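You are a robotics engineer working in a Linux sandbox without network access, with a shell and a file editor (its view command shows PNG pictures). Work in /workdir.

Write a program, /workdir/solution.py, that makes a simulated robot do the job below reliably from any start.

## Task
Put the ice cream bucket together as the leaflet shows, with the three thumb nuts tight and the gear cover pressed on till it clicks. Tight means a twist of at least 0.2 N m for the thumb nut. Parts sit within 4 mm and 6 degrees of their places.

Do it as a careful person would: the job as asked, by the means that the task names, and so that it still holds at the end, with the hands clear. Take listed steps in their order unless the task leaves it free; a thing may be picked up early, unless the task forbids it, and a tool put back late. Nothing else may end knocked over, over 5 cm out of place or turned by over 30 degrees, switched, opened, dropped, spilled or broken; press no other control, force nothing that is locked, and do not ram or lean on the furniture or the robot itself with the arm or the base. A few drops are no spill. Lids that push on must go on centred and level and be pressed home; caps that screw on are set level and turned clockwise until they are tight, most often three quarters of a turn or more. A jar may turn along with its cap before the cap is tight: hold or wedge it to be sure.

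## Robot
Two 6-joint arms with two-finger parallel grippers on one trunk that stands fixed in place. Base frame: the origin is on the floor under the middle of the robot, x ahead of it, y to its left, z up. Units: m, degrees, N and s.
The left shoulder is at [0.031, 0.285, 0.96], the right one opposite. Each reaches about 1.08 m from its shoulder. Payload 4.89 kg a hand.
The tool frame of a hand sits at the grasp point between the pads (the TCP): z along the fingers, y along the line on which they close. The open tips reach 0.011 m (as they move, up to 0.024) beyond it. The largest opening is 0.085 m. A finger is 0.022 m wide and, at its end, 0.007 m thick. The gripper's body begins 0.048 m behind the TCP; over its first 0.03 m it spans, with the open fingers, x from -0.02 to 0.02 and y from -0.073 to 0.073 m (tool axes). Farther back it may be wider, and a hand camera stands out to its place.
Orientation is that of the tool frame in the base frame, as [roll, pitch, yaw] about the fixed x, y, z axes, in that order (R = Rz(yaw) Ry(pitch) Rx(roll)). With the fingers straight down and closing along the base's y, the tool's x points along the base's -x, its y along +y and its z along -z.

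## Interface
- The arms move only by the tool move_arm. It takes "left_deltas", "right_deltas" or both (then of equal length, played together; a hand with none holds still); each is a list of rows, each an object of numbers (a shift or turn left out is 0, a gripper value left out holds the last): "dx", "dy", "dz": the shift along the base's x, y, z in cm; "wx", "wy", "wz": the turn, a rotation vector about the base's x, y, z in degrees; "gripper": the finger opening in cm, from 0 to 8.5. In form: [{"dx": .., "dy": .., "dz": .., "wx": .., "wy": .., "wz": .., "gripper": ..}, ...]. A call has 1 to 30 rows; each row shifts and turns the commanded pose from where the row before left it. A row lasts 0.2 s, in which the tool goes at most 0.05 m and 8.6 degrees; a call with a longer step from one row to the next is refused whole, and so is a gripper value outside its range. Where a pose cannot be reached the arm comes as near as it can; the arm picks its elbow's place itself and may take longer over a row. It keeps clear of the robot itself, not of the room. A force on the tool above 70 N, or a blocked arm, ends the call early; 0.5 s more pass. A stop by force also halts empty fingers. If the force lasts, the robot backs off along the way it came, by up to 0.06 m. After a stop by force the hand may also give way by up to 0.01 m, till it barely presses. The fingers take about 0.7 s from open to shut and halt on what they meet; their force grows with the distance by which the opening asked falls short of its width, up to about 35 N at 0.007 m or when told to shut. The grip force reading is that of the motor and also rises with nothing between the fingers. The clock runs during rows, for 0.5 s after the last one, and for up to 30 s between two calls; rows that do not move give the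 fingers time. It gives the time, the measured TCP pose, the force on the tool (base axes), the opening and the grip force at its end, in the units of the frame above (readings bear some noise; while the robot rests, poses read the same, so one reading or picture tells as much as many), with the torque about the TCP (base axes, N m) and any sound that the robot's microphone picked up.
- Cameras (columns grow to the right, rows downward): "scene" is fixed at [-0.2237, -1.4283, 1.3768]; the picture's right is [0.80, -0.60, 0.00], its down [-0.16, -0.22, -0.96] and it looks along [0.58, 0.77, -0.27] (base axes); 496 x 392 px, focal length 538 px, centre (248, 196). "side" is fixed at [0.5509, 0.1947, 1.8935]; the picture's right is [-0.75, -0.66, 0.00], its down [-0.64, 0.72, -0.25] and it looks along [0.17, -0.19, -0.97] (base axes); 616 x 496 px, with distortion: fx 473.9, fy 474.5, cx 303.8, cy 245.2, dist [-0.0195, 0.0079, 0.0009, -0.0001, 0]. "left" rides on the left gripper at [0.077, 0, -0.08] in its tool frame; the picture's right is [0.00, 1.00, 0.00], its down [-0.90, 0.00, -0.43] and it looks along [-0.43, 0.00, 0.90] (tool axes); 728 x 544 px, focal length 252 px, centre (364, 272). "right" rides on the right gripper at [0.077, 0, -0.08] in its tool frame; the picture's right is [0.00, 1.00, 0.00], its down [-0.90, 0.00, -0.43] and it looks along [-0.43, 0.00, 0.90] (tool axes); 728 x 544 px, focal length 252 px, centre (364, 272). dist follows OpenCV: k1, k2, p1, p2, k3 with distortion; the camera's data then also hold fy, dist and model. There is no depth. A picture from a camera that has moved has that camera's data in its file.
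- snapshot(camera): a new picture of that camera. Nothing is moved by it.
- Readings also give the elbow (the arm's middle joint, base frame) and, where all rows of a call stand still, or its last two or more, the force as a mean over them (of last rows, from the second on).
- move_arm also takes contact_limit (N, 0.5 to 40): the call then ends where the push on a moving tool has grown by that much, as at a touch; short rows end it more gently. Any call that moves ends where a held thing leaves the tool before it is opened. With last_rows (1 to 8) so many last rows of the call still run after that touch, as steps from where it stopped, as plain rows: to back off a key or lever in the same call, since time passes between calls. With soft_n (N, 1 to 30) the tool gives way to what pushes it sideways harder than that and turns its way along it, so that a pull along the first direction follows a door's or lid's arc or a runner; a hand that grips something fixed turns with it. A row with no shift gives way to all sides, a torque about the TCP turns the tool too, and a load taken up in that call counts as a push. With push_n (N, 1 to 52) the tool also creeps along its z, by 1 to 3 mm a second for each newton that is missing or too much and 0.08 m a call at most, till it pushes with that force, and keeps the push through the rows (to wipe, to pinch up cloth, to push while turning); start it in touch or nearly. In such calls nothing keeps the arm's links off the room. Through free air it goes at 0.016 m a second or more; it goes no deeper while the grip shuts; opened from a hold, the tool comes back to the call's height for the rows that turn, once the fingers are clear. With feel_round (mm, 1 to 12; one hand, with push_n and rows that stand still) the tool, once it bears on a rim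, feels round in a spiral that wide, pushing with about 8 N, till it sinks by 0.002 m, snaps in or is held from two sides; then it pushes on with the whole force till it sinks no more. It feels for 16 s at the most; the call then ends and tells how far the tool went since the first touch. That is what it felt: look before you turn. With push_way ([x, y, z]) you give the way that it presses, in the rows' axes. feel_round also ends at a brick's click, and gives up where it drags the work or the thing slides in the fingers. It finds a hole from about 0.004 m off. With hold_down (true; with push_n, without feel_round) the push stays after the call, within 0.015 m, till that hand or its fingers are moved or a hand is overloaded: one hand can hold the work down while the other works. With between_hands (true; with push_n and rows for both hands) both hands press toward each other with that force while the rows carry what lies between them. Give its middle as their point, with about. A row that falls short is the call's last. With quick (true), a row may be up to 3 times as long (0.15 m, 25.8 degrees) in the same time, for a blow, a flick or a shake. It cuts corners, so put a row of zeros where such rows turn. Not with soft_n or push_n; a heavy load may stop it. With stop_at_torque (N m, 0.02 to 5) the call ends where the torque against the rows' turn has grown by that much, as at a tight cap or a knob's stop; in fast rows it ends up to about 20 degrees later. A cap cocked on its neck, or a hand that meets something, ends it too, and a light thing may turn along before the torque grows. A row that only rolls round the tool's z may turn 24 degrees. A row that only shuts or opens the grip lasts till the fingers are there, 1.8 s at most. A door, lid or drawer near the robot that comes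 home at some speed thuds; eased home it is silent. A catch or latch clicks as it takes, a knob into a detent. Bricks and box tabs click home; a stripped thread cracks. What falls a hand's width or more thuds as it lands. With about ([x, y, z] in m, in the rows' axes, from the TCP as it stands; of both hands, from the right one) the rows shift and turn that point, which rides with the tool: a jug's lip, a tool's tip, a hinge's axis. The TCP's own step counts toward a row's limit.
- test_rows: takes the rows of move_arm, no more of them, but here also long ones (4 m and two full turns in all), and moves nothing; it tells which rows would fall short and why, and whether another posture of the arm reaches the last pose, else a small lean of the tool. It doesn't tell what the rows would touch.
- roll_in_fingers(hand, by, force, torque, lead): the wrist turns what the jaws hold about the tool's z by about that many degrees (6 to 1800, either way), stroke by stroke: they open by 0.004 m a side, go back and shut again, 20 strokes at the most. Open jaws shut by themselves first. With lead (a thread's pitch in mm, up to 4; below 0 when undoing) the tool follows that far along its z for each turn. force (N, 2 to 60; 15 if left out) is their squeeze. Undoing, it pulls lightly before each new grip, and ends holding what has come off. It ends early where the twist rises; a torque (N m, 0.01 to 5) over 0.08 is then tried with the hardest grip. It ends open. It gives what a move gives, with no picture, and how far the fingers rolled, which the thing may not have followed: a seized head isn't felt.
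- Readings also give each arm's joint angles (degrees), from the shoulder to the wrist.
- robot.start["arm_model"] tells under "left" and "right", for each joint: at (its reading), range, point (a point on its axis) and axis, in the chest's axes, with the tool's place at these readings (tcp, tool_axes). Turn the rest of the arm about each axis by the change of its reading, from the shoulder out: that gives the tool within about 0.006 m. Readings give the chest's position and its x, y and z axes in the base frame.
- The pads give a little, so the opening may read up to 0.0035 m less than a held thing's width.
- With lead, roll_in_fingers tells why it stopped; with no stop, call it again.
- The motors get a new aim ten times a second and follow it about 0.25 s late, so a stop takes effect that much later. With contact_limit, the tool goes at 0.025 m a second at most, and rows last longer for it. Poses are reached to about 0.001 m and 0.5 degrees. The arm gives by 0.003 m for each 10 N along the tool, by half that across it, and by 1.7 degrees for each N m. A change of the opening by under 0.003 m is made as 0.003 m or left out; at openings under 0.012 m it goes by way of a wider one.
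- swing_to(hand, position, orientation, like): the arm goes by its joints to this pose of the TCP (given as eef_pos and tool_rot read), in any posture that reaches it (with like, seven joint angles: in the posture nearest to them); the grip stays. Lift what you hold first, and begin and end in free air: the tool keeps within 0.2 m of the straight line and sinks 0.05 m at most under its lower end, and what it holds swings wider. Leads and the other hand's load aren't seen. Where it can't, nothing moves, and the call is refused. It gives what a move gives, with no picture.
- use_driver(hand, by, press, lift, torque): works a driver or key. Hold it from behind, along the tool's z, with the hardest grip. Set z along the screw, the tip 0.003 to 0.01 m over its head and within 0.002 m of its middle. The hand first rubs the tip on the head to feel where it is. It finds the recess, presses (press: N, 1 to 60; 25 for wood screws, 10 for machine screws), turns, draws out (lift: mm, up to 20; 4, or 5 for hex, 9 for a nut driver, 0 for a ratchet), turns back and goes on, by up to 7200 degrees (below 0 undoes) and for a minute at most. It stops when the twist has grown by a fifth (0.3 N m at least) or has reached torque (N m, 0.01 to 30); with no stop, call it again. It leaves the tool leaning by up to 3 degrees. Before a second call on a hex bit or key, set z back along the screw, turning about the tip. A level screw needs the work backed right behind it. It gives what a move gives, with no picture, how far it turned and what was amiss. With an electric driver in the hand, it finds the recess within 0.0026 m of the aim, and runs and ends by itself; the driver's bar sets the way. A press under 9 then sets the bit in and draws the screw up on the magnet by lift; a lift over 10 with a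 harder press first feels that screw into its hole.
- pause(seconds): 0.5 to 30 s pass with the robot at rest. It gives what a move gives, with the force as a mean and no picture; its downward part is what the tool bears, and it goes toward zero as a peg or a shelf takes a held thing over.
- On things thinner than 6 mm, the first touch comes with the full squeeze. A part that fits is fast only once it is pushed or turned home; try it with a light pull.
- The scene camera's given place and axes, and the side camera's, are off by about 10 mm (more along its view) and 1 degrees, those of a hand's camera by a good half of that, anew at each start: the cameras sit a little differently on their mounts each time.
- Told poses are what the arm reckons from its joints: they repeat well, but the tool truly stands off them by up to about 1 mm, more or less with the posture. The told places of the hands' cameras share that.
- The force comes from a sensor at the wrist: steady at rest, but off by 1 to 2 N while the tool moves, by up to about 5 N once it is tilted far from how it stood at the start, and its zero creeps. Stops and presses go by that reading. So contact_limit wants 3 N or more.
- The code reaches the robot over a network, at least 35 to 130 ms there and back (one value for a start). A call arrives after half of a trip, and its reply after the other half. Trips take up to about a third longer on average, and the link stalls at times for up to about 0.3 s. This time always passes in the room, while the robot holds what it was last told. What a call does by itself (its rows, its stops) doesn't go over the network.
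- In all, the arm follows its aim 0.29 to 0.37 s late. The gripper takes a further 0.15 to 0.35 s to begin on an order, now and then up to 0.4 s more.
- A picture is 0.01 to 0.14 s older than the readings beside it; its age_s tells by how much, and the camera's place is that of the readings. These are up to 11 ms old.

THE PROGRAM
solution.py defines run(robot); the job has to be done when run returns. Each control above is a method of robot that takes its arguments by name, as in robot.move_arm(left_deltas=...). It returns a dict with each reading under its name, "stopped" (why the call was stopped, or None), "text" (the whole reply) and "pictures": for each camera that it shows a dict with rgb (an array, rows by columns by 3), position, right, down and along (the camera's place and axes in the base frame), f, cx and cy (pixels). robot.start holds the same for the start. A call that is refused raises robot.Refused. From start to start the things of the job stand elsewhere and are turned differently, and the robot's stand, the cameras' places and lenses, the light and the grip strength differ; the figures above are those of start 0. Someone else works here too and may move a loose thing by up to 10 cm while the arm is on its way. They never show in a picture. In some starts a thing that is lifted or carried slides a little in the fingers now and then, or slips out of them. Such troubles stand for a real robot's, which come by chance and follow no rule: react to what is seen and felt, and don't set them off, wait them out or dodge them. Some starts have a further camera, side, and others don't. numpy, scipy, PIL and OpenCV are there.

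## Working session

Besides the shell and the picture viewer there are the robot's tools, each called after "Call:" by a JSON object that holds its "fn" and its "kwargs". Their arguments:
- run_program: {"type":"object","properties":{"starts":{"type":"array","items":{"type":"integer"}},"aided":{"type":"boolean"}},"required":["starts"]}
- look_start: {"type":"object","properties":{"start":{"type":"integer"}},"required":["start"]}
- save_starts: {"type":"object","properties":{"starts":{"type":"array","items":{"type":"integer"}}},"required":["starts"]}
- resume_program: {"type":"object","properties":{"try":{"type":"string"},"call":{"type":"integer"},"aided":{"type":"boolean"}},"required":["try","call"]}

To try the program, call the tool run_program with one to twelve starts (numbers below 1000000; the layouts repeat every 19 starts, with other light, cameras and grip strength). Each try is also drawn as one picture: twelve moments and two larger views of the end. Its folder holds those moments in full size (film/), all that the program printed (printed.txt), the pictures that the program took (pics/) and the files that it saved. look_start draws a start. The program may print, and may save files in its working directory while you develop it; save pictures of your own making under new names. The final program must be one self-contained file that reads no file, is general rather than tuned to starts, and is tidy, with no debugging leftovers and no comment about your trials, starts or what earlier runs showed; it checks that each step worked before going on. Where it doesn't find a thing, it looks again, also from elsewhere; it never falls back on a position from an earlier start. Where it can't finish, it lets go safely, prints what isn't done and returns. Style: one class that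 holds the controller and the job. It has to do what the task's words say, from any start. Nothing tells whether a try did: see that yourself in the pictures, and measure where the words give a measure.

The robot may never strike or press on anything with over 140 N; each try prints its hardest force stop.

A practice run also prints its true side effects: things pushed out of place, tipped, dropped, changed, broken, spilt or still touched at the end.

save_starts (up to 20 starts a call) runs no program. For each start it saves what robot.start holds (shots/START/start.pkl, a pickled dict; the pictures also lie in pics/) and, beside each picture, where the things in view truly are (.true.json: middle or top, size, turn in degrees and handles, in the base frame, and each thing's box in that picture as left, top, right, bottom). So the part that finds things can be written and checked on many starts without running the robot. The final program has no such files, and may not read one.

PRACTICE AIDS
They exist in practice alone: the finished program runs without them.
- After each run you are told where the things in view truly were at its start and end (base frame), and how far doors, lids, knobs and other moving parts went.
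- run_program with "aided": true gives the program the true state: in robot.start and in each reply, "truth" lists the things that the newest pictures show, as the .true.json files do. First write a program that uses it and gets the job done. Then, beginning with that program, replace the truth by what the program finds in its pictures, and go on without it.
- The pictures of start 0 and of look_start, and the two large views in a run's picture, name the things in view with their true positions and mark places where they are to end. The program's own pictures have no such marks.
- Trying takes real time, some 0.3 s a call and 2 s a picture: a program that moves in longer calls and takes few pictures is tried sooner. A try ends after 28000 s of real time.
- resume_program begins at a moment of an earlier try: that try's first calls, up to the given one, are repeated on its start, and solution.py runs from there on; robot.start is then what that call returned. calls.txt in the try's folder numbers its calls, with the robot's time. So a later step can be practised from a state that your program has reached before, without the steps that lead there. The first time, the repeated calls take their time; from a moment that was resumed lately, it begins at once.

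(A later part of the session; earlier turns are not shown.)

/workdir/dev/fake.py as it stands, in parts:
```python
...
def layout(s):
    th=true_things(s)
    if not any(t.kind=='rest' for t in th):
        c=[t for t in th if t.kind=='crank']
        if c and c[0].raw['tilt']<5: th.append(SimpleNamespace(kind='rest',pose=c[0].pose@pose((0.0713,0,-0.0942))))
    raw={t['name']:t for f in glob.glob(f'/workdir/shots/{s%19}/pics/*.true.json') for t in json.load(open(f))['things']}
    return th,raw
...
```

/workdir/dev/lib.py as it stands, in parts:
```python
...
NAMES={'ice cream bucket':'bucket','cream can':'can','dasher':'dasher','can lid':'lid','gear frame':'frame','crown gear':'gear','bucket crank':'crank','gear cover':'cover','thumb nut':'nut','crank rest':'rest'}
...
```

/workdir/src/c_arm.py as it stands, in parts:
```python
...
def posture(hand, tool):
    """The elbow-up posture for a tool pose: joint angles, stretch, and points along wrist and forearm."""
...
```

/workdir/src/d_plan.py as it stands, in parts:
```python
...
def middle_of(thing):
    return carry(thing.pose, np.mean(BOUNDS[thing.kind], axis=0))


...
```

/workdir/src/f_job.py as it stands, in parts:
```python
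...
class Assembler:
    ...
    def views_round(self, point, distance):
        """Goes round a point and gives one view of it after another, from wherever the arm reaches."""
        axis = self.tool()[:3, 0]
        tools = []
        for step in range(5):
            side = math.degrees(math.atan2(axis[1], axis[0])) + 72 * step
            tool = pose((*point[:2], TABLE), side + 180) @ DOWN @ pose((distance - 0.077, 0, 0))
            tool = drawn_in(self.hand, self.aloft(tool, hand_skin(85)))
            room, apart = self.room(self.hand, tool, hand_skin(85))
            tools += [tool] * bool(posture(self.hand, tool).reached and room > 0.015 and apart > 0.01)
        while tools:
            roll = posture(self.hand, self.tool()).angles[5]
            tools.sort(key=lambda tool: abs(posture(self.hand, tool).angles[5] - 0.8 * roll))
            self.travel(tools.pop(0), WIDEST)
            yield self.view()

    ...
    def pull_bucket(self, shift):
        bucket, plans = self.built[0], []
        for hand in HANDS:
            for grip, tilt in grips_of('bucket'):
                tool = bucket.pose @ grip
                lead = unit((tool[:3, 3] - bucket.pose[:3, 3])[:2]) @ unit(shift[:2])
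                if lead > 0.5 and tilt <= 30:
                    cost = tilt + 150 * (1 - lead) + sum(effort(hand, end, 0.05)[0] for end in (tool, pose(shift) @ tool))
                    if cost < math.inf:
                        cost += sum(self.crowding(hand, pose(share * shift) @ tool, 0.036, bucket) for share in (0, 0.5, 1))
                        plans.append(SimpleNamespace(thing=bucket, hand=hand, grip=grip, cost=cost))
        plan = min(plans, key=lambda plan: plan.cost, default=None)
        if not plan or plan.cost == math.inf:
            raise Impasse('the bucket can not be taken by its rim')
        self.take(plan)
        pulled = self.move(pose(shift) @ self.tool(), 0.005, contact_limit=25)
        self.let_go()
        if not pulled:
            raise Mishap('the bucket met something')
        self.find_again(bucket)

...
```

```bash
cd /workdir && sed -n 283,425p src/f_job.py
```

```text
        if thing.kind in ('bucket', 'rest') or not self.over_bucket(thing.pose) or thing.pose[2, 3] < TABLE + 0.008:
            return False
        part, rated = PARTS[thing.kind], []
        others = [other for other in self.things if other is not thing]
        for height in np.arange(0.003, min(part.gates[0], 0.066), 0.012):
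            place = pose((*thing.pose[:2, 3], TABLE + part.seat + height), yaw_of(thing.pose))
            twist = (10, 10, 8 if thing.kind in TURNED else 0.01)
            rated.append(hunt(views, SimpleNamespace(kind=thing.kind, pose=place), others, (10, 10, 7), twist, np.eye(3), place[:3, 3]))
        place, share = max(rated, key=lambda r: r[1])
        if share > 0.45:
            thing.pose = place
        return share > 0.45

    def find_again(self, thing):
        """Finds a thing anew, first round where it was, then on the whole table."""
        views = []
        for view in self.views_round(middle_of(thing), 0.11):
            views.append(view)
            if len(views) > 1 and (self.search_on_seat(views, thing) or self.search_near(views, thing)):
                return
        for round_number in range(3):
            if self.search_near(self.survey(round_number), thing, 0.55):
                return
        raise Impasse(f'the {thing.kind} is lost')

    def find_slot(self, cover):
        """Turns the cover's frame so that x points out of its slot; tells whether the slot was seen."""
        self.use(min(HANDS, key=lambda hand: posture(hand, raised(cover.pose, 0.2) @ DOWN).stretch))
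        views = []
        for view in self.views_round(cover.pose[:3, 3], 0.19):
            self.check(view, cover, True)
            views.append(view)
            yaw = slot_of(views, cover, self.things)
            if yaw is not None:
                cover.pose = cover.pose @ pose(yaw=yaw)
                facing = self.aloft(cover.pose @ pose((0.09, 0, 0), 180) @ DOWN, hand_skin(85))
                if posture(self.hand, facing).reached and min(self.room(self.hand, facing, hand_skin(85))) > 0.015:
                    self.travel(facing)
                    yaw = slot_of([self.look(cover)], cover, self.things)
                    cover.pose = cover.pose @ pose(yaw=yaw or 0)
                return True
        return False

    # ------------------------------------------------------------ planning

    def seat_of(self, kind, stud=None, yaw=0):
        """Where a part belongs, going by the parts that are already fitted."""
        part, bucket = PARTS[kind], self.built[0].pose
        host = next(thing for thing in self.built if thing.kind == part.host)
        place = carry(host.pose, UP * BOUNDS[host.kind][1][2] * (host.kind != 'frame'))
        if stud is not None:
            place = carry(host.pose @ pose(yaw=stud), (STUD_CIRCLE / 1000, 0, 0.17))
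        return pose((*place[:2], bucket[2, 3] + part.seat), yaw + yaw_of(host.pose if host.kind == 'frame' else bucket))

    def crowding(self, hand, tool, gap, thing):
        """What it costs for an open hand to come down to a pose among the other things."""
        rooms = [self.room(hand, raised(tool, height), hand_skin(round(gap * 1000)), thing) for height in (0, 0.04)]
        room, apart = np.min(rooms, axis=0)
        return math.inf if room < 0.002 else 40 * max(0, 1 - room / 0.015) ** 2 + 1500 * max(0, 0.025 - apart)

    def best_carry(self, thing, goals, rise, most_tilt=60):
        """The cheapest hand, grip and goal with which a thing can be both taken and set down, or None."""
        part, known = PARTS[thing.kind], {}

        def once(function, hand, tool, *more):
            key = (function.__name__, hand, (tool.round(4) + 0.0).tobytes())
            if key not in known:
                known[key] = function(hand, tool, *more)
            return known[key]

        picks = [(*effort(hand, thing.pose @ grip, 0.05), tilt, hand, grip)
                 for hand in HANDS for grip, tilt in grips_of(thing.kind) if tilt <= most_tilt]
        best, least = None, math.inf
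        for cost, roll, tilt, hand, grip in sorted(picks, key=lambda pick: pick[0] + pick[2]):
            if cost + tilt + 12 >= least:
                break
            cost += tilt + self.crowding(hand, thing.pose @ grip, part.opening, thing)
            for index, goal in enumerate(goals if cost < least else ()):
                more, last_roll = once(effort, hand, goal @ grip, rise)
                total = cost + more + 0.04 * abs(last_roll - roll)
                if total < least:
                    total += once(self.crowding, hand, goal @ grip, part.release, thing)
                if total < least:
                    best, least = SimpleNamespace(thing=thing, hand=hand, grip=grip, goal=index, cost=total), total
        return best

    def free_places(self, thing, hands, keep_off):
        """Lists of poses, a list for each free spot on the table at which one of the hands takes a thing with ease."""
        middle = middle_of(thing)
        radius = np.linalg.norm((carry(thing.pose, SKINS[thing.kind]) - middle)[:, :2], axis=1).max()
        spots = grid_of(*[np.arange(low, high, 0.025) for low, high in zip(*WORK_AREA)])
        spots = spots[(on_map(self.table, self.table.inside, spots) > radius + 0.025) & (on_map(self.table, self.table.apart, spots) > radius + 0.09)]
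        taken = [carry(other.pose, SKINS[other.kind][::3]) for other in self.things if other is not thing]
        taken = np.concatenate(taken + [keep_off])
        wanted = np.where(taken[:, 2] > TABLE + 0.07, 0.075, 0.045)
        rated = []
        for spot in spots:
            distances = np.linalg.norm(taken[:, :2] - spot, axis=1) - radius
            able = sum(reaches(hand, (*spot, TABLE + PARTS[thing.kind].low + 0.1)) for hand in hands)
            if able and distances.min() > 0.015:
                rated.append((6 * max(0, (wanted - distances).max()) + 0.5 * np.linalg.norm(spot - middle[:2]) - 0.06 * able, spot))
        resting = CRANK_POSES[1] if thing.kind == 'crank' else pose()
        resting = pose(UP * TABLE, yaw_of(thing.pose)) @ pose(carry(resting, np.mean(BOUNDS[thing.kind], axis=0)) * (-1, -1, 0)) @ resting
        return [[pose((*spot, 0), yaw) @ resting for yaw in ROUND] for _, spot in sorted(rated, key=lambda r: r[0])]

    def workplace(self):
        """The track on which the bucket comes within easy reach at the least trouble, and the things in its way."""
        bucket, rated = self.built[0].pose, []
        for shift in grid_of(np.arange(-14, 3) * 0.02, np.arange(-10, 11) * 0.02, [0]):
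            place, length = pose(shift) @ bucket, np.linalg.norm(shift)
            cost = awkwardness(place)
            if cost < math.inf and (not length or on_map(self.table, self.table.inside, place[:3, 3]) > 0.105):
                track = bucket[:3, 3] + np.outer(np.linspace(0, 1, 12), shift)
                in_way = [thing for thing in self.loose() if length and in_the_way(thing, track)]
                cost += sum(math.inf if thing.kind == 'rest' else 1.2 if thing.kind in ('nut', 'gear') else 2 for thing in in_way)
                cost += 1.5 * (length > 0) + 8 * length + 60 * max(0, 0.21 - on_map(self.table, self.table.apart, place[:3, 3]))
                rated += [(cost, track, in_way)] * (cost < math.inf)
        if not rated:
            raise Impasse('the bucket can not be brought within reach')
        return min(rated, key=lambda r: r[0])[1:]

    # ------------------------------------------------------------ handling

    def take(self, plan):
        """Closes the hand on a thing, looking at it again and again on the way down."""
        thing, part = plan.thing, PARTS[plan.thing.kind]
        self.use(plan.hand)
        self.travel(drawn_in(self.hand, self.aloft(raised(thing.pose @ plan.grip, 0.05), self.bulk(part.opening, None))), part.opening)
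        self.look(thing)
        self.travel(raised(thing.pose @ plan.grip, 0.05))
        self.look(thing)
        for _ in range(2):
            if not self.move(thing.pose @ plan.grip, 0.005, contact_limit=6):
                raise Mishap(f'the hand met something on its way to the {thing.kind}')
            self.look(thing)
            if np.linalg.norm(difference(thing.pose @ plan.grip, self.tool())[:3]) < 0.0015:
                break
        self.grip(0)
        if not max(0.002, part.width - 0.006) < self.gap() < part.width + 0.006:
            raise Mishap(f'the fingers did not close on the {thing.kind}')
        held = inverse(self.tool()) @ thing.pose
        self.load = SimpleNamespace(thing=thing, pose=pose((0, -carry(held, plan.grip[:3, 3])[1], 0)) @ held)
```

```bash
cd /workdir && cat src/e_see.py
```

```text
# ---------------------------------------------------------------- pictures

MIX = np.array([[0.35, 0.35, 0.35], [1, -1, 0], [0.3, 0.3, -0.6]], np.float32)


def told_camera(picture):
    camera = pose(picture['position'])
    camera[:3, :3] = Rotation.from_matrix(np.c_[picture['right'], picture['down'], picture['along']]).as_matrix()
    return camera


def make_view(picture, hand, tool, gap, lens):
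    """A hand camera's picture with the tool's pose; lens holds the camera's told and measured mount."""
    rgb = np.asarray(picture['rgb'], np.uint8)
    tool = tool.copy()
    tool[:3, :3] = told_camera(picture)[:3, :3] @ lens.told[:3, :3].T
    image = cv2.GaussianBlur(rgb.astype(np.float32) @ MIX.T, (0, 0), 0.6)
    return SimpleNamespace(hand=hand, tool=tool, gap=gap, lens=lens, rgb=rgb, focal=picture['f'],
                           centre=np.array([picture['cx'], picture['cy']]) - 0.5, clear=None,
                           image=image * np.float32(110 / np.percentile(image[::4, ::4, 0], 65)))


def camera_of(view):
    return view.tool @ view.lens.mount


def pixels(view, seen):
    """Where points given in the camera's frame show in the picture."""
    return seen[..., :2] / np.maximum(seen[..., 2:], 0.005) * view.focal + view.centre


def clear_of_hand(view):
    """A mask of the picture without its border and the hand's own fingers."""
    if view.clear is None:
        view.clear = np.zeros(view.rgb.shape[:2], np.uint8)
        view.clear[4:-4, 4:-4] = 1
        for solid in finger_solids(view.gap):
            seen = carry(inverse(view.lens.mount), skin_of([solid], 0.012))
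            hull = cv2.convexHull(np.round(pixels(view, seen[seen[:, 2] > 0.01])).astype(np.int32))
            cv2.fillConvexPoly(view.clear, hull, 0)
        view.clear = cv2.erode(view.clear, np.ones((5, 5), np.uint8))
    return view.clear


def read_at(image, uv):
    """The image's values at the nearest pixels; the border stands for all that lies outside."""
    at = np.clip(uv + 0.5, 0, [image.shape[1] - 1, image.shape[0] - 1]).astype(int)
    return image[at[..., 1], at[..., 0]]


@lru_cache(maxsize=None)
def sharp_edges(kind, spacing):
    edges = np.concatenate([edges_of(solid, spacing) for solid in SOLIDS[kind]])
    return edges[distance_to(SOLIDS[kind], edges[:, 0] + 0.0004 * edges[:, 2]) > 0.00012]


def outline(view, kind, place, others=()):
    """Rows of (point, tangent), in a part's own frame, of the edges that the view shows of it."""
    camera = camera_of(view)
    eye = carry(inverse(place), camera[:3, 3])
    distance = np.linalg.norm(eye - np.mean(BOUNDS[kind], axis=0))
    spacing = 0.0015 if distance < 0.13 else 0.003 if distance < 0.28 else 0.005
    flanks = np.concatenate([edges_of(solid, spacing, eye) for solid in SOLIDS[kind]])
    flanks = flanks[distance_to(SOLIDS[kind], flanks[:, 0] + 0.0004 * flanks[:, 2]) > 0.00012]
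    edges = np.concatenate([sharp_edges(kind, spacing), flanks])
    if kind != 'pads':
        edges = edges[read_at(clear_of_hand(view), pixels(view, carry(inverse(camera) @ place, edges[:, 0]))) > 0]
    edges = edges[first_hit(SOLIDS[kind], eye, edges[:, 0] + 0.0004 * edges[:, 2] - eye)[0] > 1]
    for other in others:
        eye = carry(inverse(other.pose), camera[:3, 3])
        rays = carry(inverse(other.pose) @ place, edges[:, 0] + 0.0004 * edges[:, 2]) - eye
        if (first_hit([HULLS[other.kind]], eye, rays)[0] < 1).any() or distance_to([HULLS[other.kind]], eye[None])[0] < 0:
            edges = edges[first_hit(SOLIDS[other.kind], eye, rays)[0] > 0.995]
    return edges[:, :2]


def in_picture(view, edges, placing):
    """The edges' points in the camera's frame, their pixels and their normals in the picture."""
    seen = carry(placing, edges[:, 0])
    uv = pixels(view, seen)
    along = unit(pixels(view, carry(placing, edges[:, 0] + 1e-4 * edges[:, 1])) - uv)
    return seen, uv, along[:, ::-1] * (1, -1)


def nearest_edge(view, uv, normals, width):
    """For each pixel, how far along its normal the likeliest edge within the width lies, and its strength."""
    steps = np.arange(-width - 1, width + 1.01, 0.5)
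    lines = []
    for side in (-0.7, 0.7):
        at = ((uv + side * normals[:, ::-1] * (1, -1))[:, None] + steps[:, None] * normals[:, None]).astype(np.float32)
        lines.append(cv2.remap(view.image, at[..., 0], at[..., 1], cv2.INTER_CUBIC, borderMode=cv2.BORDER_REPLICATE))
    middle = (lines[0] + lines[1]) / 2
    across = np.linalg.norm(middle[:, 2:] - middle[:, :-2], axis=2)
    along = np.linalg.norm(lines[0] - lines[1], axis=2)[:, 2:-2] / 1.4
    peak, steps = across[:, 1:-1], steps[2:-2]
    merit = peak / (peak + 12) * np.exp(-(steps / width) ** 2)
    merit *= (peak >= across[:, :-2]) & (peak > across[:, 2:]) & (peak > 1.4 * along)
    row, best = np.arange(len(uv)), merit.argmax(1)
    before, top, after = (across[row, best + k] for k in range(3))
    return steps[best] + 0.25 * (before - after) / np.minimum(before - 2 * top + after, -1e-6), top * (merit.max(1) > 0)


def pulls(view, edges, place, width):
    """How the picture's edges pull on a part's pose and on the camera's mount: slopes, offsets and weights."""
    camera = camera_of(view)
    seen, uv, normals = in_picture(view, edges, inverse(camera) @ place)
    offsets, strength = nearest_edge(view, uv, normals, width)
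    weights = (strength > 3) * strength / (strength + 10) / (1 + (offsets / (0.35 * width)) ** 2) ** 2
    slope = np.c_[normals, -(normals * seen[:, :2]).sum(1) / seen[:, 2]] * view.focal / seen[:, 2:]
    points, slope = carry(camera, seen), slope @ camera[:3, :3].T
    on_part = np.c_[slope, np.cross(points - place[:3, 3], slope)]
    on_mount = -np.c_[slope @ view.tool[:3, :3], np.cross(points - camera[:3, 3], slope) @ view.tool[:3, :3]]
    return SimpleNamespace(on_part=on_part, on_mount=on_mount, offsets=offsets, weights=weights,
                           met=(strength > 5) & (abs(offsets) < 0.9))


def grid_of(*axes):
    return np.stack(np.meshgrid(*axes, indexing='ij'), -1).reshape(-1, len(axes))


def edge_tensor(image):
    """The direction (as a doubled angle) of the edge at each pixel, scaled by how sure an edge it is."""
    gx, gy = (cv2.Sobel(image, -1, k, 1 - k, scale=1 / 8) for k in (1, 0))
    a, b = (cv2.transform(product, np.ones((1, 3))) for product in (gx * gx - gy * gy, 2 * gx * gy))
    square = cv2.magnitude(a, b) + 4
    share = 1 / (square + 5 * cv2.sqrt(square))
    return cv2.merge([a * share, b * share])


def edge_support(view, tensor, edges, placings):
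    """For each placing of a part in the camera's frame, how well the picture's edges bear its outline out."""
    normals = in_picture(view, edges, placings[len(placings) // 2])[2]
    doubled = np.c_[normals[:, 0] ** 2 - normals[:, 1] ** 2, 2 * normals[:, 0] * normals[:, 1]]
    uv = pixels(view, edges[:, 0] @ placings[:, :3, :3].transpose(0, 2, 1) + placings[:, None, :3, 3])
    return (read_at(tensor, uv) * doubled).sum(2).mean(1)


def find_pads(views):
    """Shifts a camera's mount till the open pads show where the pictures have them."""
    lens, edges = views[0].lens, outline(views[0], 'pads', views[0].tool)[::3]
    tensor = cv2.GaussianBlur(sum(edge_tensor(view.image) for view in views), (0, 0), 1.0)
    for span, step in ((np.array([0.021, 0.018, 0.03]), 0.001), (np.full(3, 0.002), 0.0004)):
        shifts = grid_of(*[np.arange(-half, half + 1e-6, step) for half in span])
        support = []
        for some in np.array_split(shifts, 1 + len(shifts) // 4000):
            placings = np.tile(inverse(lens.mount), (len(some), 1, 1))
            placings[:, :3, 3] -= some @ lens.mount[:3, :3]
            support.append(edge_support(views[0], tensor, edges, placings))
        lens.mount = pose(shifts[np.concatenate(support).argmax()]) @ lens.mount


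# ---------------------------------------------------------------- fitting models to pictures

SIGHT = 0.52


def body(things, shift, twist, axes=np.eye(3)):
    """Things that move as one in a fit, with how far they may be expected to: mm and degrees, along the axes."""
    weights = np.zeros((6, 6))
    for first, slack in ((0, np.ones(3) * shift / 1000), (3, np.radians(np.ones(3) * twist))):
        weights[first:first + 3, first:first + 3] = axes @ np.diag(slack ** -2.0) @ axes.T
    return SimpleNamespace(things=things, weights=weights, before=things[0].pose.copy())


def standing(thing, shift=10):
    """The body of a thing that stands on the table."""
    if thing.kind == 'crank':
        return body([thing], (shift, shift, 3), (4, 4, 10))
    return body([thing], (shift, shift, 0.1), (0.05, 0.05, 10 if thing.kind in TURNED else 0.01))


def sightings(views, thing, scene):
    """The views that show a thing from near enough, each with its outline there."""
    others = [other for other in scene if other is not thing]
    middle, found = carry(thing.pose, np.mean(BOUNDS[thing.kind], axis=0)), []
    for view in views:
        seen = carry(inverse(camera_of(view)), middle)
        if seen[2] > 0.02 and np.linalg.norm(seen) < SIGHT:
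            edges = outline(view, thing.kind, thing.pose, others)
            found += [(view, edges)] * (len(edges) >= 8)
    return found


def adjust(views, bodies, scene, widths, lenses=()):
    """Moves the bodies, and the mounts of the lenses, till the models' edges lie on the pictures' edges."""
    size = 6 * (len(bodies) + len(lenses))
    lens_at = {id(lens): 6 * (len(bodies) + k) for k, lens in enumerate(lenses)}
    terms = [(6 * k, group, thing, view, edges) for k, group in enumerate(bodies) for thing in group.things
             for view, edges in sightings(views, thing, scene)]
    terms += [(None, None, SimpleNamespace(pose=view.tool), view, outline(view, 'pads', view.tool))
              for view in views if lenses and view.gap > WIDEST - 0.0005]
    for width in widths:
        normal, right = np.zeros((size, size)), np.zeros(size)
        for first, group, thing, view, edges in terms:
            pull, slopes = pulls(view, edges, thing.pose, width), np.zeros((len(edges), size))
            if group:
                lever = thing.pose[:3, 3] - group.things[0].pose[:3, 3]
                slopes[:, first:first + 6] = pull.on_part
                slopes[:, first + 3:first + 6] += np.cross(lever, pull.on_part[:, :3])
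            if id(view.lens) in lens_at:
                slopes[:, lens_at[id(view.lens)]:][:, :6] = pull.on_mount
            normal += slopes.T * pull.weights @ slopes
            right += slopes.T * pull.weights @ pull.offsets
        priors = [(group.weights, difference(group.before, group.things[0].pose)) for group in bodies]
        priors += [(np.diag(np.repeat([0.01, 0.005], 3) ** -2), difference(lens.told, lens.mount)) for lens in lenses]
        for k, (weights, way_back) in enumerate(priors):
            normal[6 * k:6 * k + 6, 6 * k:6 * k + 6] += weights
            right[6 * k:6 * k + 6] += weights @ way_back
        steps = np.linalg.solve(normal, right).reshape(-1, 6)
        for group, step in zip(bodies, steps):
            motion = nudged(group.things[0].pose, step) @ inverse(group.things[0].pose)
            for thing in group.things:
                thing.pose = motion @ thing.pose
        for lens, step in zip(lenses, steps[len(bodies):]):
            lens.mount = nudged(lens.mount, step)


def agreement(views, thing, scene):
    """The share of a thing's outline that the pictures show an edge for, and how many points were tried."""
    met = [pulls(view, edges, thing.pose, 2).met for view, edges in sightings(views, thing, scene)]
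    count = sum(map(len, met))
    return sum(map(np.sum, met)) / (count + 5), count


def refit(views, thing, scene, shift, twist, axes=np.eye(3)):
    """Fits a thing that is about where it was thought to be; gives its agreement."""
    group = body([thing], shift, twist, axes)
    for widths in ((5, 4, 3), (2, 2)):
        adjust(views, [group], scene, widths)
    return agreement(views, thing, scene)


def hunt(views, thing, scene, shift, twist, axes, pivot):
    """The best fit of a thing that may have shifted and turned about the pivot by that much, with its agreement."""
    seen = sightings(views, thing, scene)
    tensors = [cv2.GaussianBlur(edge_tensor(view.image), (0, 0), 2.0) for view, _ in seen]
    span = np.r_[np.ones(3) * shift / 1000, np.radians(np.ones(3) * twist)]
    chance = np.random.default_rng(0)
    steps = chance.uniform(-1, 1, (4000, 6)) * span
    for narrowing in (0.2, 0.08, 0):
        places = np.tile(pose(-pivot) @ thing.pose, (len(steps), 1, 1))
        places[:, :3] = Rotation.from_rotvec(steps[:, 3:] @ axes.T).as_matrix() @ places[:, :3]
        places[:, :3, 3] += pivot + steps[:, :3] @ axes.T
        support = sum((edge_support(view, tensor, edges[::1 + len(edges) // 120], inverse(camera_of(view)) @ places)
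                       for (view, edges), tensor in zip(seen, tensors)), np.zeros(len(places)))
        steps = np.repeat(steps[np.argsort(-support)[:40]], 50, axis=0) + chance.normal(size=(2000, 6)) * span * narrowing
    found = SimpleNamespace(kind=thing.kind, pose=places[support.argmax()])
    others = [other for other in scene if other is not thing]
    share = refit(views, found, others, np.array(shift) / 3, np.array(twist) / 3, axes)[0]
    return found.pose, share


def slot_of(views, cover, scene):
    """The yaw, in the cover's own frame, at which its red wall has a gap; None if the views show none."""
    angles, heights = np.meshgrid(np.radians(np.arange(360)), np.arange(0.004, 0.03, 0.002))
    normals = np.stack([np.cos(angles), np.sin(angles), 0 * angles], -1).reshape(-1, 3)
    points = 0.034 * normals + np.outer(heights.ravel(), UP)
    redness, weight = np.zeros((2, 360))
    for view in views:
        eye = camera_of(view)[:3, 3]
        rays = carry(inverse(cover.pose), eye) - points
        uv = pixels(view, carry(inverse(camera_of(view)) @ cover.pose, points))
        facing = (unit(rays * (1, 1, 0)) * normals).sum(1)
        shown = np.maximum(facing - 0.35, 0) * read_at(clear_of_hand(view), uv) / np.linalg.norm(rays, axis=1) ** 2
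        for other in (other for other in scene if other is not cover):
            origin = carry(inverse(other.pose), eye)
            shown *= first_hit(SOLIDS[other.kind], origin, carry(inverse(other.pose) @ cover.pose, points) - origin)[0] > 1
        at = uv.astype(np.float32)[None]
        red, green, _ = cv2.remap(view.rgb, at[..., 0], at[..., 1], cv2.INTER_LINEAR)[0].T.astype(float)
        redness += (shown * np.clip((red - green) / (red + green + 20), 0, 0.2) / 0.2).reshape(-1, 360).sum(0)
        weight += shown.reshape(-1, 360).sum(0)
    around = (np.arange(360)[:, None] + np.arange(-26, 27)) % 360
    profile, known = (redness / (weight + 1e-9))[around], (weight[around] > 5).all(1)
    contrast = known * (np.minimum(profile[:, :8].mean(1), profile[:, -8:].mean(1)) - profile[:, 14:-14].mean(1))
    best = contrast.argmax()
    if contrast[best] < 0.45:
        return None
    gap = np.clip(1.5 - 2 * profile[best] / np.percentile(profile[best], 85), 0, 1)
    return best + gap @ np.arange(-26, 27) / gap.sum()


# ---------------------------------------------------------------- finding things on the table

CELL = 0.0025
LAYER = 0.004
TURNED = dict(bucket=360, frame=360, dasher=180, rest=360, crank=360)
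CRANK_POSES = (pose(UP * 0.0942), pose(UP * 0.0044, pitch=-29), pose(UP * 0.0135, roll=88), pose(UP * 0.0135, roll=-88))


def new_sweep(views, low, high):
    """An area, to be mapped from above at any height."""
    size = tuple(int(n) for n in np.ceil((np.array(high) - low) / CELL))
    return SimpleNamespace(views=views, corner=np.array(low, float), size=size, layers={})


def from_above(sweep, view, image, height, spread=1.6):
    """The image as a map of a level plane (rows along y), and how well the view shows each cell."""
    camera = inverse(camera_of(view))
    lens = np.array([[view.focal, 0, view.centre[0]], [0, view.focal, view.centre[1]], [0, 0, 1]])
    matrix = lens @ np.c_[camera[:3, :2] * CELL, carry(camera, (*sweep.corner, height))]
    mapped, clear = (cv2.warpPerspective(source, matrix, sweep.size, flags=cv2.INTER_LINEAR | cv2.WARP_INVERSE_MAP)
                     for source in (image, clear_of_hand(view)))
    eye = camera_of(view)[:3, 3]
    x, y = (np.arange(count, dtype=np.float32) for count in sweep.size)
    ahead = np.float32(matrix[2, 0]) * x + (np.float32(matrix[2, 1]) * y + np.float32(matrix[2, 2]))[:, None] > 0.02
    far = (x * CELL + np.float32(sweep.corner[0] - eye[0])) ** 2 + (y[:, None] * CELL + np.float32(sweep.corner[1] - eye[1])) ** 2
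    steep = np.clip(1.4 - far / np.float32(spread * (eye[2] - height) ** 2 + 1e-6), 0, 1)
    return mapped, steep * (cv2.erode(clear, np.ones((3, 3), np.uint8)) & ahead)


def layer_of(sweep, level):
    """The edges that the views agree on at one height over the table."""
    if level not in sweep.layers:
        total, weight = np.zeros((*sweep.size[::-1], 2), np.float32), np.float32(0.4)
        for view in sweep.views:
            mapped, shown = from_above(sweep, view, view.image, TABLE + level * LAYER)
            total += edge_tensor(mapped) * shown[..., None]
            weight = weight + shown
        sweep.layers[level] = cv2.split(cv2.GaussianBlur(total / weight[..., None], (0, 0), 0.6))
    return sweep.layers[level]


def top_edges(kind, resting):
    """Rows of (point, tangent) of the edges that a resting part shows from above."""
    eye = carry(inverse(resting), carry(resting, np.mean(BOUNDS[kind], axis=0)) + 3 * UP)
    spacing = max(0.002, np.linalg.norm(np.subtract(*BOUNDS[kind])[:2]) / 35)
    edges = np.concatenate([edges_of(solid, spacing, where) for solid in SOLIDS[kind] for where in (None, eye)])
    outer = edges[:, 0] + 0.0004 * edges[:, 2]
    edges = edges[(distance_to(SOLIDS[kind], outer) > 0.00012) & (first_hit(SOLIDS[kind], eye, outer - eye)[0] > 1)]
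    edges = edges @ resting[:3, :3].T + np.outer((1, 0, 0), resting[:3, 3])
    edges = edges[(abs(edges[:, 1, 2]) < 0.7) & (edges[:, 2, 2] > -0.3)]
    return edges[::1 + len(edges) // 150, :2]


def likely_places(sweep, kind, resting, count):
    """The poses at which a part's top edges best fit the mapped ones, each with its score."""
    edges = top_edges(kind, resting)
    middle = (edges[:, 0].min(0) + edges[:, 0].max(0)) / 2 * (1, 1, 0) * (kind == 'crank')
    reach = np.hypot(*(edges[:, 0] - middle)[:, :2].T).max()
    yaws = np.arange(0, TURNED[kind], math.degrees(0.0055 / reach)) if kind in TURNED else [0]
    layers = [layer_of(sweep, round(z / LAYER)) for z in edges[:, 0, 2]]
    (wide, high), rim = sweep.size, int(reach / CELL) + 2
    best, best_yaw = np.zeros((high, wide), np.float32), np.zeros((high, wide))
    for yaw in yaws:
        score = np.zeros((high + 2 * rim, wide + 2 * rim), np.float32)
        points, tangents = (edges - [middle, (0, 0, 0)]).transpose(1, 0, 2) @ turn(UP, yaw).T
        doubled = 2 * np.arctan2(tangents[:, 1], tangents[:, 0]) + np.pi
        for (x, y), angle, (a, b) in zip(rim - np.round(points[:, :2] / CELL).astype(int), doubled, layers):
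            score[y:y + high, x:x + wide] += cv2.addWeighted(a, math.cos(angle), b, math.sin(angle), 0)
        score = score[rim:-rim, rim:-rim] / len(edges)
        best_yaw[score > best] = yaw
        best = np.maximum(best, score)
    places = []
    for _ in range(count):
        y, x = np.unravel_index(best.argmax(), best.shape)
        places.append((best[y, x], pose((*(sweep.corner + CELL * np.array([x, y])), TABLE), best_yaw[y, x]) @ pose(-middle) @ resting))
        cv2.circle(best, (int(x), int(y)), 6, 0, -1)
    return places


def overlap(thing, other):
    return distance_to(SOLIDS[other.kind], carry(inverse(other.pose) @ thing.pose, SKINS[thing.kind])).min() < -0.003


def search(sweep, kind, scene, count=1):
    """Up to so many things of a kind that the sweep's pictures show apart from the scene's things."""
    restings, tries = (CRANK_POSES, 10) if kind == 'crank' else ([pose()], count + 3)
    places = sorted((found for resting in restings for found in likely_places(sweep, kind, resting, tries)), key=lambda f: -f[0])
    places = [place for _, place in places[:tries]]
    if kind == 'rest':
        places.append(places[0] @ pose(yaw=180))
    rated = []
    for place in places:
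        thing = SimpleNamespace(kind=kind, pose=place)
        if not any(overlap(thing, other) for other in scene):
            adjust(sweep.views, [standing(thing)], scene, (4, 3, 2, 2))
            rated.append((agreement(sweep.views, thing, scene)[0], thing))
    found = []
    for share, thing in sorted(rated, key=lambda r: -r[0]):
        if share > (0.4 if kind in ('crank', 'rest') else 0.5) and not any(overlap(thing, other) for other in found):
            found.append(thing)
    return found[:count]


def map_table(sweep, scene):
    """Maps of the distance to the table's edge, and to whatever else than the scene's things stands on it."""
    def filled(points):
        cells = np.round((points[:, :2] - sweep.corner) / CELL).astype(np.int32)
        return cv2.fillConvexPoly(np.zeros(sweep.size[::-1], np.uint8), cv2.convexHull(cells), 1)

    feet = np.max([filled(carry(thing.pose, SKINS[thing.kind])) for thing in scene], axis=0)
    between = filled(np.array([thing.pose[:3, 3] for thing in scene])) > cv2.dilate(feet, np.ones((25, 25)))
    bare, shown = np.zeros((2, *feet.shape))
    for hand in HANDS:
        maps = [from_above(sweep, view, cv2.blur(np.log(view.rgb + np.float32(8)), (3, 3)), TABLE, 6)
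                for view in sweep.views if view.hand == hand]
        maps = [(logs[..., ::2] - logs[..., 1:2], weight > 0) for logs, weight in maps]
        hues = np.concatenate([hue[seen & between] for hue, seen in maps])
        usual = max(hues[::len(hues) // 100], key=lambda hue: (abs(hues[::20] - hue).max(1) < 0.05).sum())
        bare += sum(seen & (np.linalg.norm(hue - usual, axis=2) < 0.12) for hue, seen in maps)
        shown += sum(seen for _, seen in maps)
    mostly = cv2.morphologyEx((bare > 0.5 * shown).astype(np.uint8), cv2.MORPH_OPEN, np.ones((5, 5)))
    border = max(cv2.findContours(mostly, cv2.RETR_EXTERNAL, cv2.CHAIN_APPROX_SIMPLE)[0], key=cv2.contourArea)
    top = filled(cv2.boxPoints(cv2.minAreaRect(border)) * CELL + sweep.corner)
    clutter = cv2.morphologyEx(top & (bare == 0) & (feet == 0), cv2.MORPH_OPEN, np.ones((13, 13)))
    return SimpleNamespace(corner=sweep.corner, inside=CELL * cv2.distanceTransform(top, cv2.DIST_L2, 5),
                           apart=CELL * cv2.distanceTransform(1 - clutter, cv2.DIST_L2, 5))
```

```bash
cd /workdir && cat dev/fake.py dev/lib.py
```

```text
# planner-only dry run: a kinematic stand-in for the robot, true poses as the scene
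import os,sys
exec(open('/workdir/dev/lib.py').read());exec(compile(open('/workdir/src/f_job.py').read(),'/workdir/src/f_job.py','exec'))
import re
def layout(s):
    th=true_things(s)
    if not any(t.kind=='rest' for t in th):
        c=[t for t in th if t.kind=='crank']
        if c and c[0].raw['tilt']<5: th.append(SimpleNamespace(kind='rest',pose=c[0].pose@pose((0.0713,0,-0.0942))))
    raw={t['name']:t for f in glob.glob(f'/workdir/shots/{s%19}/pics/*.true.json') for t in json.load(open(f))['things']}
    return th,raw
class Dry(Assembler):
    def __init__(self,s,table):
        self.things,raw=layout(s);self.table=table;self.built=[t for t in self.things if t.kind=='bucket'];self.hand='right';self.load=None;self.sounds=[]
        self.T={'left':pose((0.45,0.5,1.08))@DOWN,'right':pose((0.6,-0.3,1.08))@DOWN};self.G={'left':0.085,'right':0.085};self.rows=0;self.log=[]
    def tool(self,hand=None): return self.T[hand or self.hand]
    def gap(self): return self.G[self.hand]
    def take_stock(self): pass
    def follow(self,path,gap=None,**o):
        if gap is not None: self.G[self.hand]=gap
        self.rows+=len(path)+4
        for p in path:
            if not posture(self.hand,p).reached: self.log.append('UNREACH');break
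        self.T[self.hand]=path[-1]
        if self.load: self.relocate(self.load.thing,self.tool()@self.load.pose)
        return True
    def take(self,plan):
        self.w=PARTS[plan.thing.kind].width;self.log.append(f'{plan.thing.kind}:{plan.hand[0]}{180-lean_of(plan.thing.pose@plan.grip):.0f}/{plan.cost:.0f}');Assembler.take(self,plan)
    def grip(self,gap): self.G[self.hand]=gap or self.w
    def call(self,c,**a):
        if a.get('push_n',0)>20: self.sounds.append('snap')
        return 'torque'
    def view(self): return None
    def look(self,t=None): pass
    def check(self,*a): pass
    def find_again(self,t): list(islice(self.views_round(middle_of(t),0.11),2))
    def find_slot(self,c):
        self.use(min(HANDS, key=lambda hand: posture(hand, raised(c.pose, 0.2) @ DOWN).stretch));self.log.append('(%d views)'%len(list(self.views_round(c.pose[:3,3],0.19))));return True
    def confirm(self,t,stud,proud=0):
        assert len(list(islice(self.views_round(t.pose[:3,3],0.1),2)))==2;t.pose=t.pose.copy();t.pose[2,3]=self.seat_of(t.kind,stud)[2,3]
    def set_down(self,p): self.log.append('>(%.2f %.2f)'%tuple(p[:2,3]));Assembler.set_down(self,p)
    def pull_bucket(self,sh): Assembler.pull_bucket(self,sh);self.log.append('pull(%.2f %.2f)->(%.2f %.2f)'%(*sh[:2],*self.built[0].pose[:2,3]))
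def table_for(s):
    th,raw=layout(s);corner=np.array(WORK_AREA[0]);size=(340,640)
    def fill(P): return cv2.fillConvexPoly(np.zeros(size[::-1],np.uint8),cv2.convexHull(np.round((P[:,:2]-corner)/CELL).astype(np.int32)),1)
    return raw
if __name__=='__main__' and sys.argv[0].endswith('fake.py'):
    if not os.path.exists('/tmp/tables.pkl'):
        p,V,L=pickle.load(open('/tmp/ba2.pkl','rb'));del V
        pickle.dump({s:map_table(new_sweep(survey_views(s,L[s]),*WORK_AREA),true_things(s)) for s in STARTS},open('/tmp/tables.pkl','wb'))
    TB=pickle.load(open('/tmp/tables.pkl','rb'));_p=print
    for s in map(int,sys.argv[1:]):
        D=Dry(s,TB[s]);t0=time.time();print=lambda *a:D.log.append('['+' '.join(map(str,a))+']') if 'fitted'not in str(a[0])[-7:] else None
        D.work();_p(s,f'{time.time()-t0:.0f}s rows {D.rows}',' '.join(D.log),flush=True)
import os,sys,glob,pickle,json,time
os.environ.setdefault('OPENBLAS_NUM_THREADS','1')
for f in sorted(glob.glob('/workdir/src/[a-e]_*.py')): exec(compile(open(f).read(),f,'exec'))
np.set_printoptions(precision=2,suppress=True,linewidth=200)
NAMES={'ice cream bucket':'bucket','cream can':'can','dasher':'dasher','can lid':'lid','gear frame':'frame','crown gear':'gear','bucket crank':'crank','gear cover':'cover','thumb nut':'nut','crank rest':'rest'}
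MID={'bucket':(-0.013,0,0.0875),'can':(0,0,0.0575),'dasher':(0,0,0.0825),'lid':(0,0,0.0145),'frame':(-0.0045,0,0.023),'gear':(0,0,0.011),'cover':(0,0,0.033),'nut':(0,0,0.0085),'rest':(0,0,0.052),'crank':(0.1025,0,-0.0325)}
def true_pose(t):
    n=NAMES[t['name']]
    T=pose(t['centre'],t['yaw'],-t['tilt'] if n=='crank' else 0)@pose(-np.array(MID[n]))
    if n!='crank' and t['foot_top_z'][0]==0.74: T[2,3]=0.74
    return SimpleNamespace(kind=n,pose=T,raw=t)
def true_things(s):
    seen={}
    for f in glob.glob(f'/workdir/shots/{s%19}/pics/*.true.json'):
        for t in json.load(open(f))['things']:
            if t['name'] in NAMES: seen[(t['name'],tuple(t['centre']))]=t
    return [true_pose(t) for k,t in sorted(seen.items())]
def tool_of(now,hand):
    r,p,y=now[hand+'_tool_rot'];return pose(now[hand+'_eef_pos'],y,p,r)
def new_lens(D,hand):
    told=inverse(tool_of(D['last'],hand))@told_camera(D['pic']);return SimpleNamespace(told=told,mount=told.copy())
def load_view(f,lenses,hand=None):
    D=pickle.load(open(f,'rb'))
    hand=min(HANDS,key=lambda h:np.linalg.norm(np.array(D['last'][h+'_eef_pos'])-D['pic']['position']))
    if hand not in lenses: lenses[hand]=new_lens(D,hand)
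    v=make_view(D['pic'],hand,tool_of(D['last'],hand),D['last'][hand+'_finger_gap'],lenses[hand]);v.file=f;v.truth=D['truth'];return v
def survey_views(s,lenses): return [load_view(f,lenses) for f in sorted(glob.glob(f'/workdir/runs/011_start{s}/[lr]0?.pkl'))]
STARTS=(20,22,23,24,25,26,27,28,29,33)
def draw(view,kind,place,others=(),size=440,pad=8):
    E=outline(view,kind,place,others);uv=in_picture(view,E,inverse(camera_of(view))@place)[1]
    if not len(E): return np.zeros((size,size,3),np.uint8)
    met=pulls(view,E,place,2).met
    lo,hi=uv.min(0),uv.max(0);m=(lo+hi)/2;half=max((hi-lo).max()/2+pad,20);k=size/2/half
    A=np.array([[k,0,size/2-k*m[0]],[0,k,size/2-k*m[1]]]);im=cv2.warpAffine(view.rgb[...,::-1].copy(),A,(size,size),flags=cv2.INTER_CUBIC)
    im=(255*(im/255.)**0.8).astype(np.uint8)
    for p,ok in zip(uv@A[:,:2].T+A[:,2],met):
        x,y=int(p[0]+.5),int(p[1]+.5)
        if 1<=x<size-1 and 1<=y<size-1: im[y-1:y+1,x-1:x+1]=(255,255,0) if ok else (255,0,255)
    return im
def tile(ims,cols,out='/workdir/pics/m.png'):
    H=max(i.shape[0] for i in ims);W=max(i.shape[1] for i in ims);rows=(len(ims)+cols-1)//cols
    M=np.zeros((rows*H,cols*W,3),np.uint8)
    for i,im in enumerate(ims): M[i//cols*H:i//cols*H+im.shape[0],i%cols*W:i%cols*W+im.shape[1]]=im
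    cv2.imwrite(out,M)
```

```bash
cd /workdir && python - <<'E'
import re
s=open('src/f_job.py').read()
s=s.replace("""                rated += [(cost, track, in_way)] * (cost < math.inf)
""","""                if cost < math.inf:
                    rated.append((cost, track, in_way))
""")
s=s.replace("""            tools += [tool] * bool(posture(self.hand, tool).reached and room > 0.015 and apart > 0.01)
""","""            if posture(self.hand, tool).reached and room > 0.015 and apart > 0.01:
                tools.append(tool)
""")
open('src/f_job.py','w').write(s)
s=open('src/e_see.py').read()
s=s.replace("""            found += [(view, edges)] * (len(edges) >= 8)
""","""            if len(edges) >= 8:
                found.append((view, edges))
""")
open('src/e_see.py','w').write(s)
E
(timeout 560 python dev/fake.py 20 22 23 24 25 > /tmp/d1.txt 2>&1 & timeout 560 python dev/fake.py 26 27 28 29 33 > /tmp/d2.txt 2>&1; wait); cat /tmp/d1.txt /tmp/d2.txt
```

```text
20 9s rows 1784 nut:l0/22 >(0.63 0.25) bucket:r0/30 pull(-0.10 0.04)->(0.69 -0.02) can:r30/67 >(0.87 -0.15) can:r0/36 dasher:r0/33 lid:r0/29 frame:l0/33 nut:l0/32 nut:l0/30 nut:l0/32 gear:l0/36 crank:r0/31 (5 views) cover:r0/36
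22 6s rows 1729 bucket:r0/38 pull(-0.06 0.02)->(0.72 -0.08) can:r30/63 >(0.92 -0.25) can:r0/36 dasher:r30/70 >(0.90 -0.22) dasher:r0/34 lid:r0/30 frame:l0/37 nut:l0/35 nut:l0/27 nut:r0/35 gear:l0/39 crank:r29/38 (4 views) cover:r0/28
23 23s rows 1324 nut:l0/25 >(0.68 0.18) nut:l0/26 >(0.68 0.13) nut:l0/33 >(0.73 0.18) bucket:r0/32 pull(-0.12 -0.08)->(0.73 -0.05) cover:r0/30 >(0.83 -0.35) dasher:r0/34 >(0.70 -0.45) cover:r0/29 >(0.95 -0.35) cover:r0/31 >(0.88 -0.25) cover:r0/31 >(0.95 -0.35) cover:r0/31 >(0.88 -0.25) cover:r0/31 >(0.95 -0.35) cover:r0/31 >(0.88 -0.25) cover:r0/31 >(0.95 -0.35) cover:r0/31 >(0.88 -0.25) [the can could not be fitted. Not done: can, dasher, lid, frame, nut, nut, nut, gear, crank, cover]
24 6s rows 1681 bucket:r0/34 pull(-0.04 0.06)->(0.74 -0.04) can:r40/78 >(0.93 -0.25) can:r0/38 dasher:r0/35 lid:r0/31 frame:l0/33 nut:r0/45 nut:l0/38 nut:l0/27 gear:l0/39 crank:r0/31 (5 views) cover:r0/27
25 7s rows 1844 nut:l0/25 >(0.68 0.13) nut:l0/24 >(0.68 0.23) bucket:r0/30 pull(-0.10 0.08)->(0.75 -0.06) can:r0/38 dasher:r0/33 lid:r10/41 frame:l0/35 nut:r0/38 nut:l0/33 nut:l0/30 gear:l0/40 crank:r0/31 (5 views) cover:r0/36
26 9s rows 1777 nut:l0/25 >(0.73 0.18) bucket:r0/40 pull(-0.14 0.02)->(0.69 -0.03) can:r0/36 dasher:r0/30 lid:r40/81 >(0.95 -0.43) lid:r0/31 frame:l0/32 nut:l0/32 nut:l0/29 nut:l0/35 gear:l0/36 crank:r29/32 (5 views) cover:r0/32
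27 10s rows 2149 cover:r0/32 >(0.95 -0.42) nut:l0/24 >(0.68 0.15) dasher:r0/33 >(0.70 -0.57) crank:r29/31 >(0.82 -0.30) bucket:r0/45 pull(-0.12 0.00)->(0.74 -0.06) can:r40/78 >(0.85 -0.40) can:r0/35 dasher:r0/31 lid:r0/29 frame:l0/31 nut:r0/35 nut:l0/33 nut:l0/29 gear:l0/38 crank:r29/37 (5 views) cover:r0/34
28 7s rows 1822 crank:r29/30 >(0.63 -0.65) nut:l0/25 >(0.73 0.15) bucket:r0/33 pull(-0.12 -0.04)->(0.73 -0.07) can:r20/66 dasher:r0/30 lid:r10/40 frame:l0/33 nut:l0/35 nut:l0/31 nut:r0/35 gear:l0/38 crank:r29/34 (5 views) cover:r0/31
29 7s rows 1785 crank:r29/36 >(0.61 -0.63) nut:l0/23 >(0.63 0.15) bucket:r10/48 pull(-0.14 0.00)->(0.70 -0.01) can:r0/38 dasher:r0/31 lid:r0/28 frame:l0/36 nut:l0/33 nut:l0/27 nut:l0/35 gear:l0/36 crank:r29/32 (5 views) cover:r0/35
33 8s rows 1590 can:r10/54 dasher:r0/30 lid:r0/40 frame:l0/38 nut:l20/70 >(0.90 0.10) nut:l0/41 nut:l0/28 nut:r0/38 gear:l0/37 crank:r0/41 (5 views) cover:r0/29
```

```bash
cd /workdir && cat > dev/t4.py <<'E'
import sys
sys.argv=['x']
exec(open('/workdir/dev/fake.py').read())
for s in range(19):
    th,raw=layout(s)
    print(s,' '.join(f"{t.kind[:3]}({middle_of(t)[0]:.2f},{middle_of(t)[1]:.2f})" for t in th), ' '.join(f"{n[:4]}({r['centre'][0]:.2f},{r['centre'][1]:.2f})" for n,r in raw.items() if n not in NAMES))
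E
python dev/t4.py; ls runs/011_start23 | head -30
```

```text
0 cra(0.66,-0.41) lid(1.03,-0.45) res(0.67,-0.37) can(0.97,-0.26) gea(0.65,0.30) das(0.81,-0.26) cov(0.79,-0.46) fra(0.86,0.24) buc(0.80,-0.03) nut(0.63,0.03) nut(0.63,0.11) nut(0.64,0.43) 
1 cra(0.63,-0.43) lid(0.87,-0.47) res(0.63,-0.40) can(1.06,-0.20) gea(0.67,0.37) das(0.84,-0.30) cov(0.60,-0.18) fra(0.86,0.21) buc(0.80,-0.06) nut(0.60,0.02) nut(0.65,0.18) nut(0.82,0.46) 
2 cra(0.64,-0.42) lid(0.99,-0.47) res(0.64,-0.39) can(0.95,-0.28) gea(0.64,0.42) das(0.78,-0.32) cov(0.75,-0.49) fra(0.83,0.21) buc(0.72,-0.10) nut(0.62,0.21) nut(0.72,0.05) nut(0.82,0.38) 
3 cra(0.79,-0.38) lid(0.92,-0.47) res(0.70,-0.41) can(1.06,-0.25) gea(0.72,0.35) das(1.03,-0.10) cov(0.75,-0.58) fra(0.92,0.26) buc(0.77,-0.10) nut(0.66,0.19) nut(0.71,0.19) nut(0.75,0.14) 
4 cra(0.70,-0.28) lid(0.84,-0.48) res(0.72,-0.25) can(1.13,-0.31) gea(0.68,0.52) das(0.91,-0.19) cov(0.93,-0.29) fra(0.82,0.31) buc(0.86,0.03) nut(0.66,-0.06) nut(0.68,0.10) nut(0.70,0.04) 
5 cra(0.70,-0.44) lid(0.94,-0.48) can(1.09,-0.22) gea(0.70,0.19) das(0.81,-0.32) cov(0.74,-0.59) fra(0.88,0.26) buc(0.79,-0.09) nut(0.66,0.26) nut(0.70,0.43) nut(0.84,0.43) res(0.70,-0.41) 
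6 cra(0.68,-0.50) lid(0.98,-0.55) res(0.68,-0.47) can(0.96,-0.35) gea(0.76,0.36) das(0.72,-0.32) cov(0.79,-0.56) fra(0.90,0.15) buc(0.85,-0.13) nut(0.66,-0.05) nut(0.70,0.03) nut(0.72,0.17) 
7 cra(0.98,-0.22) lid(1.11,-0.41) res(0.65,-0.46) can(0.87,-0.34) gea(0.63,0.24) das(0.74,-0.34) cov(0.79,-0.48) fra(0.83,0.25) buc(0.82,-0.05) nut(0.65,0.13) nut(0.65,0.36) nut(0.66,0.02) 
8 cra(0.66,-0.20) lid(0.83,-0.52) res(0.70,-0.36) can(1.10,-0.24) gea(0.66,0.35) das(0.93,-0.28) cov(0.80,-0.37) fra(0.84,0.25) buc(0.86,-0.05) nut(0.68,0.04) nut(0.72,0.43) nut(0.72,0.48) 
9 cra(0.66,-0.14) lid(0.99,-0.46) res(0.65,-0.36) can(1.02,-0.30) gea(0.66,0.44) das(0.77,-0.29) cov(0.80,-0.45) fra(0.81,0.26) buc(0.83,-0.03) nut(0.64,0.13) nut(0.65,0.07) nut(0.65,0.01) 
10 cra(0.65,-0.08) lid(0.79,-0.27) res(0.65,-0.36) can(0.94,-0.30) gea(0.63,0.29) das(0.64,-0.23) cov(0.90,-0.48) fra(0.83,0.26) buc(0.83,-0.01) nut(0.62,-0.01) nut(0.67,0.20) nut(0.73,0.43) 
11 cra(0.64,-0.43) lid(1.03,-0.26) res(0.63,-0.40) can(0.86,-0.26) gea(0.63,0.40) das(0.65,-0.25) cov(0.76,-0.39) fra(0.84,0.29) buc(0.80,-0.00) nut(0.60,0.25) nut(0.64,0.04) nut(0.65,0.33) 
12 cra(0.72,-0.35) lid(1.00,-0.46) res(0.73,-0.31) can(0.97,-0.26) gea(0.63,0.39) das(0.72,-0.15) cov(0.99,-0.07) fra(0.85,0.44) buc(0.74,0.06) nut(0.65,0.47) nut(0.66,0.26) nut(0.78,0.26) 
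13 cra(0.64,-0.35) lid(1.05,-0.26) res(0.65,-0.32) can(0.95,-0.03) gea(0.63,0.38) das(0.69,-0.18) cov(0.83,-0.31) fra(0.81,0.30) buc(0.73,0.02) nut(0.60,0.31) nut(0.61,0.52) nut(0.89,0.12) 
14 cra(0.63,-0.41) lid(0.97,-0.37) res(0.65,-0.38) can(0.97,-0.16) gea(0.64,0.42) das(0.80,-0.23) cov(0.78,-0.39) fra(0.84,0.29) buc(0.75,-0.03) nut(0.61,0.28) nut(0.63,0.19) nut(0.96,0.03) 
15 cra(0.70,-0.24) lid(0.97,-0.34) res(0.69,-0.20) can(0.95,-0.19) gea(0.69,0.09) das(0.81,-0.25) cov(0.83,-0.39) fra(0.89,0.35) buc(0.88,0.01) nut(0.71,-0.10) nut(0.71,0.17) nut(0.91,0.53) 
16 cra(0.66,-0.24) lid(0.83,-0.56) res(0.70,-0.41) can(1.00,-0.28) gea(0.73,0.43) das(0.78,-0.28) cov(0.82,-0.43) fra(0.88,0.21) buc(0.84,-0.07) nut(0.65,0.08) nut(0.69,0.25) nut(0.71,0.13) 
17 cra(0.66,-0.40) lid(0.96,-0.41) res(0.65,-0.37) can(1.01,-0.24) gea(0.64,0.22) das(0.81,-0.30) cov(0.78,-0.42) fra(0.84,0.28) buc(0.78,-0.03) nut(0.61,0.29) nut(0.61,0.01) nut(0.70,-0.27) 
18 cra(0.64,-0.48) lid(0.96,-0.50) res(0.66,-0.46) can(1.02,-0.33) gea(0.66,0.41) das(0.88,-0.33) cov(0.80,-0.49) fra(0.85,0.29) buc(0.84,-0.09) nut(0.65,0.28) nut(0.71,0.11) nut(0.78,0.11) 
calls.txt
can_a.pkl
can_a.png
can_b.pkl
can_b.png
can_c.pkl
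can_c.png
can_d.pkl
can_d.png
cover_a.pkl
cover_a.png
cover_b.pkl
cover_b.png
cover_c.pkl
cover_c.png
cover_d.pkl
cover_d.png
crank_a.pkl
crank_a.png
crank_b.pkl
crank_b.png
crank_c.pkl
crank_c.png
crank_d.pkl
crank_d.png
dasher_a.pkl
dasher_a.png
dasher_b.pkl
dasher_b.png
dasher_c.pkl
```

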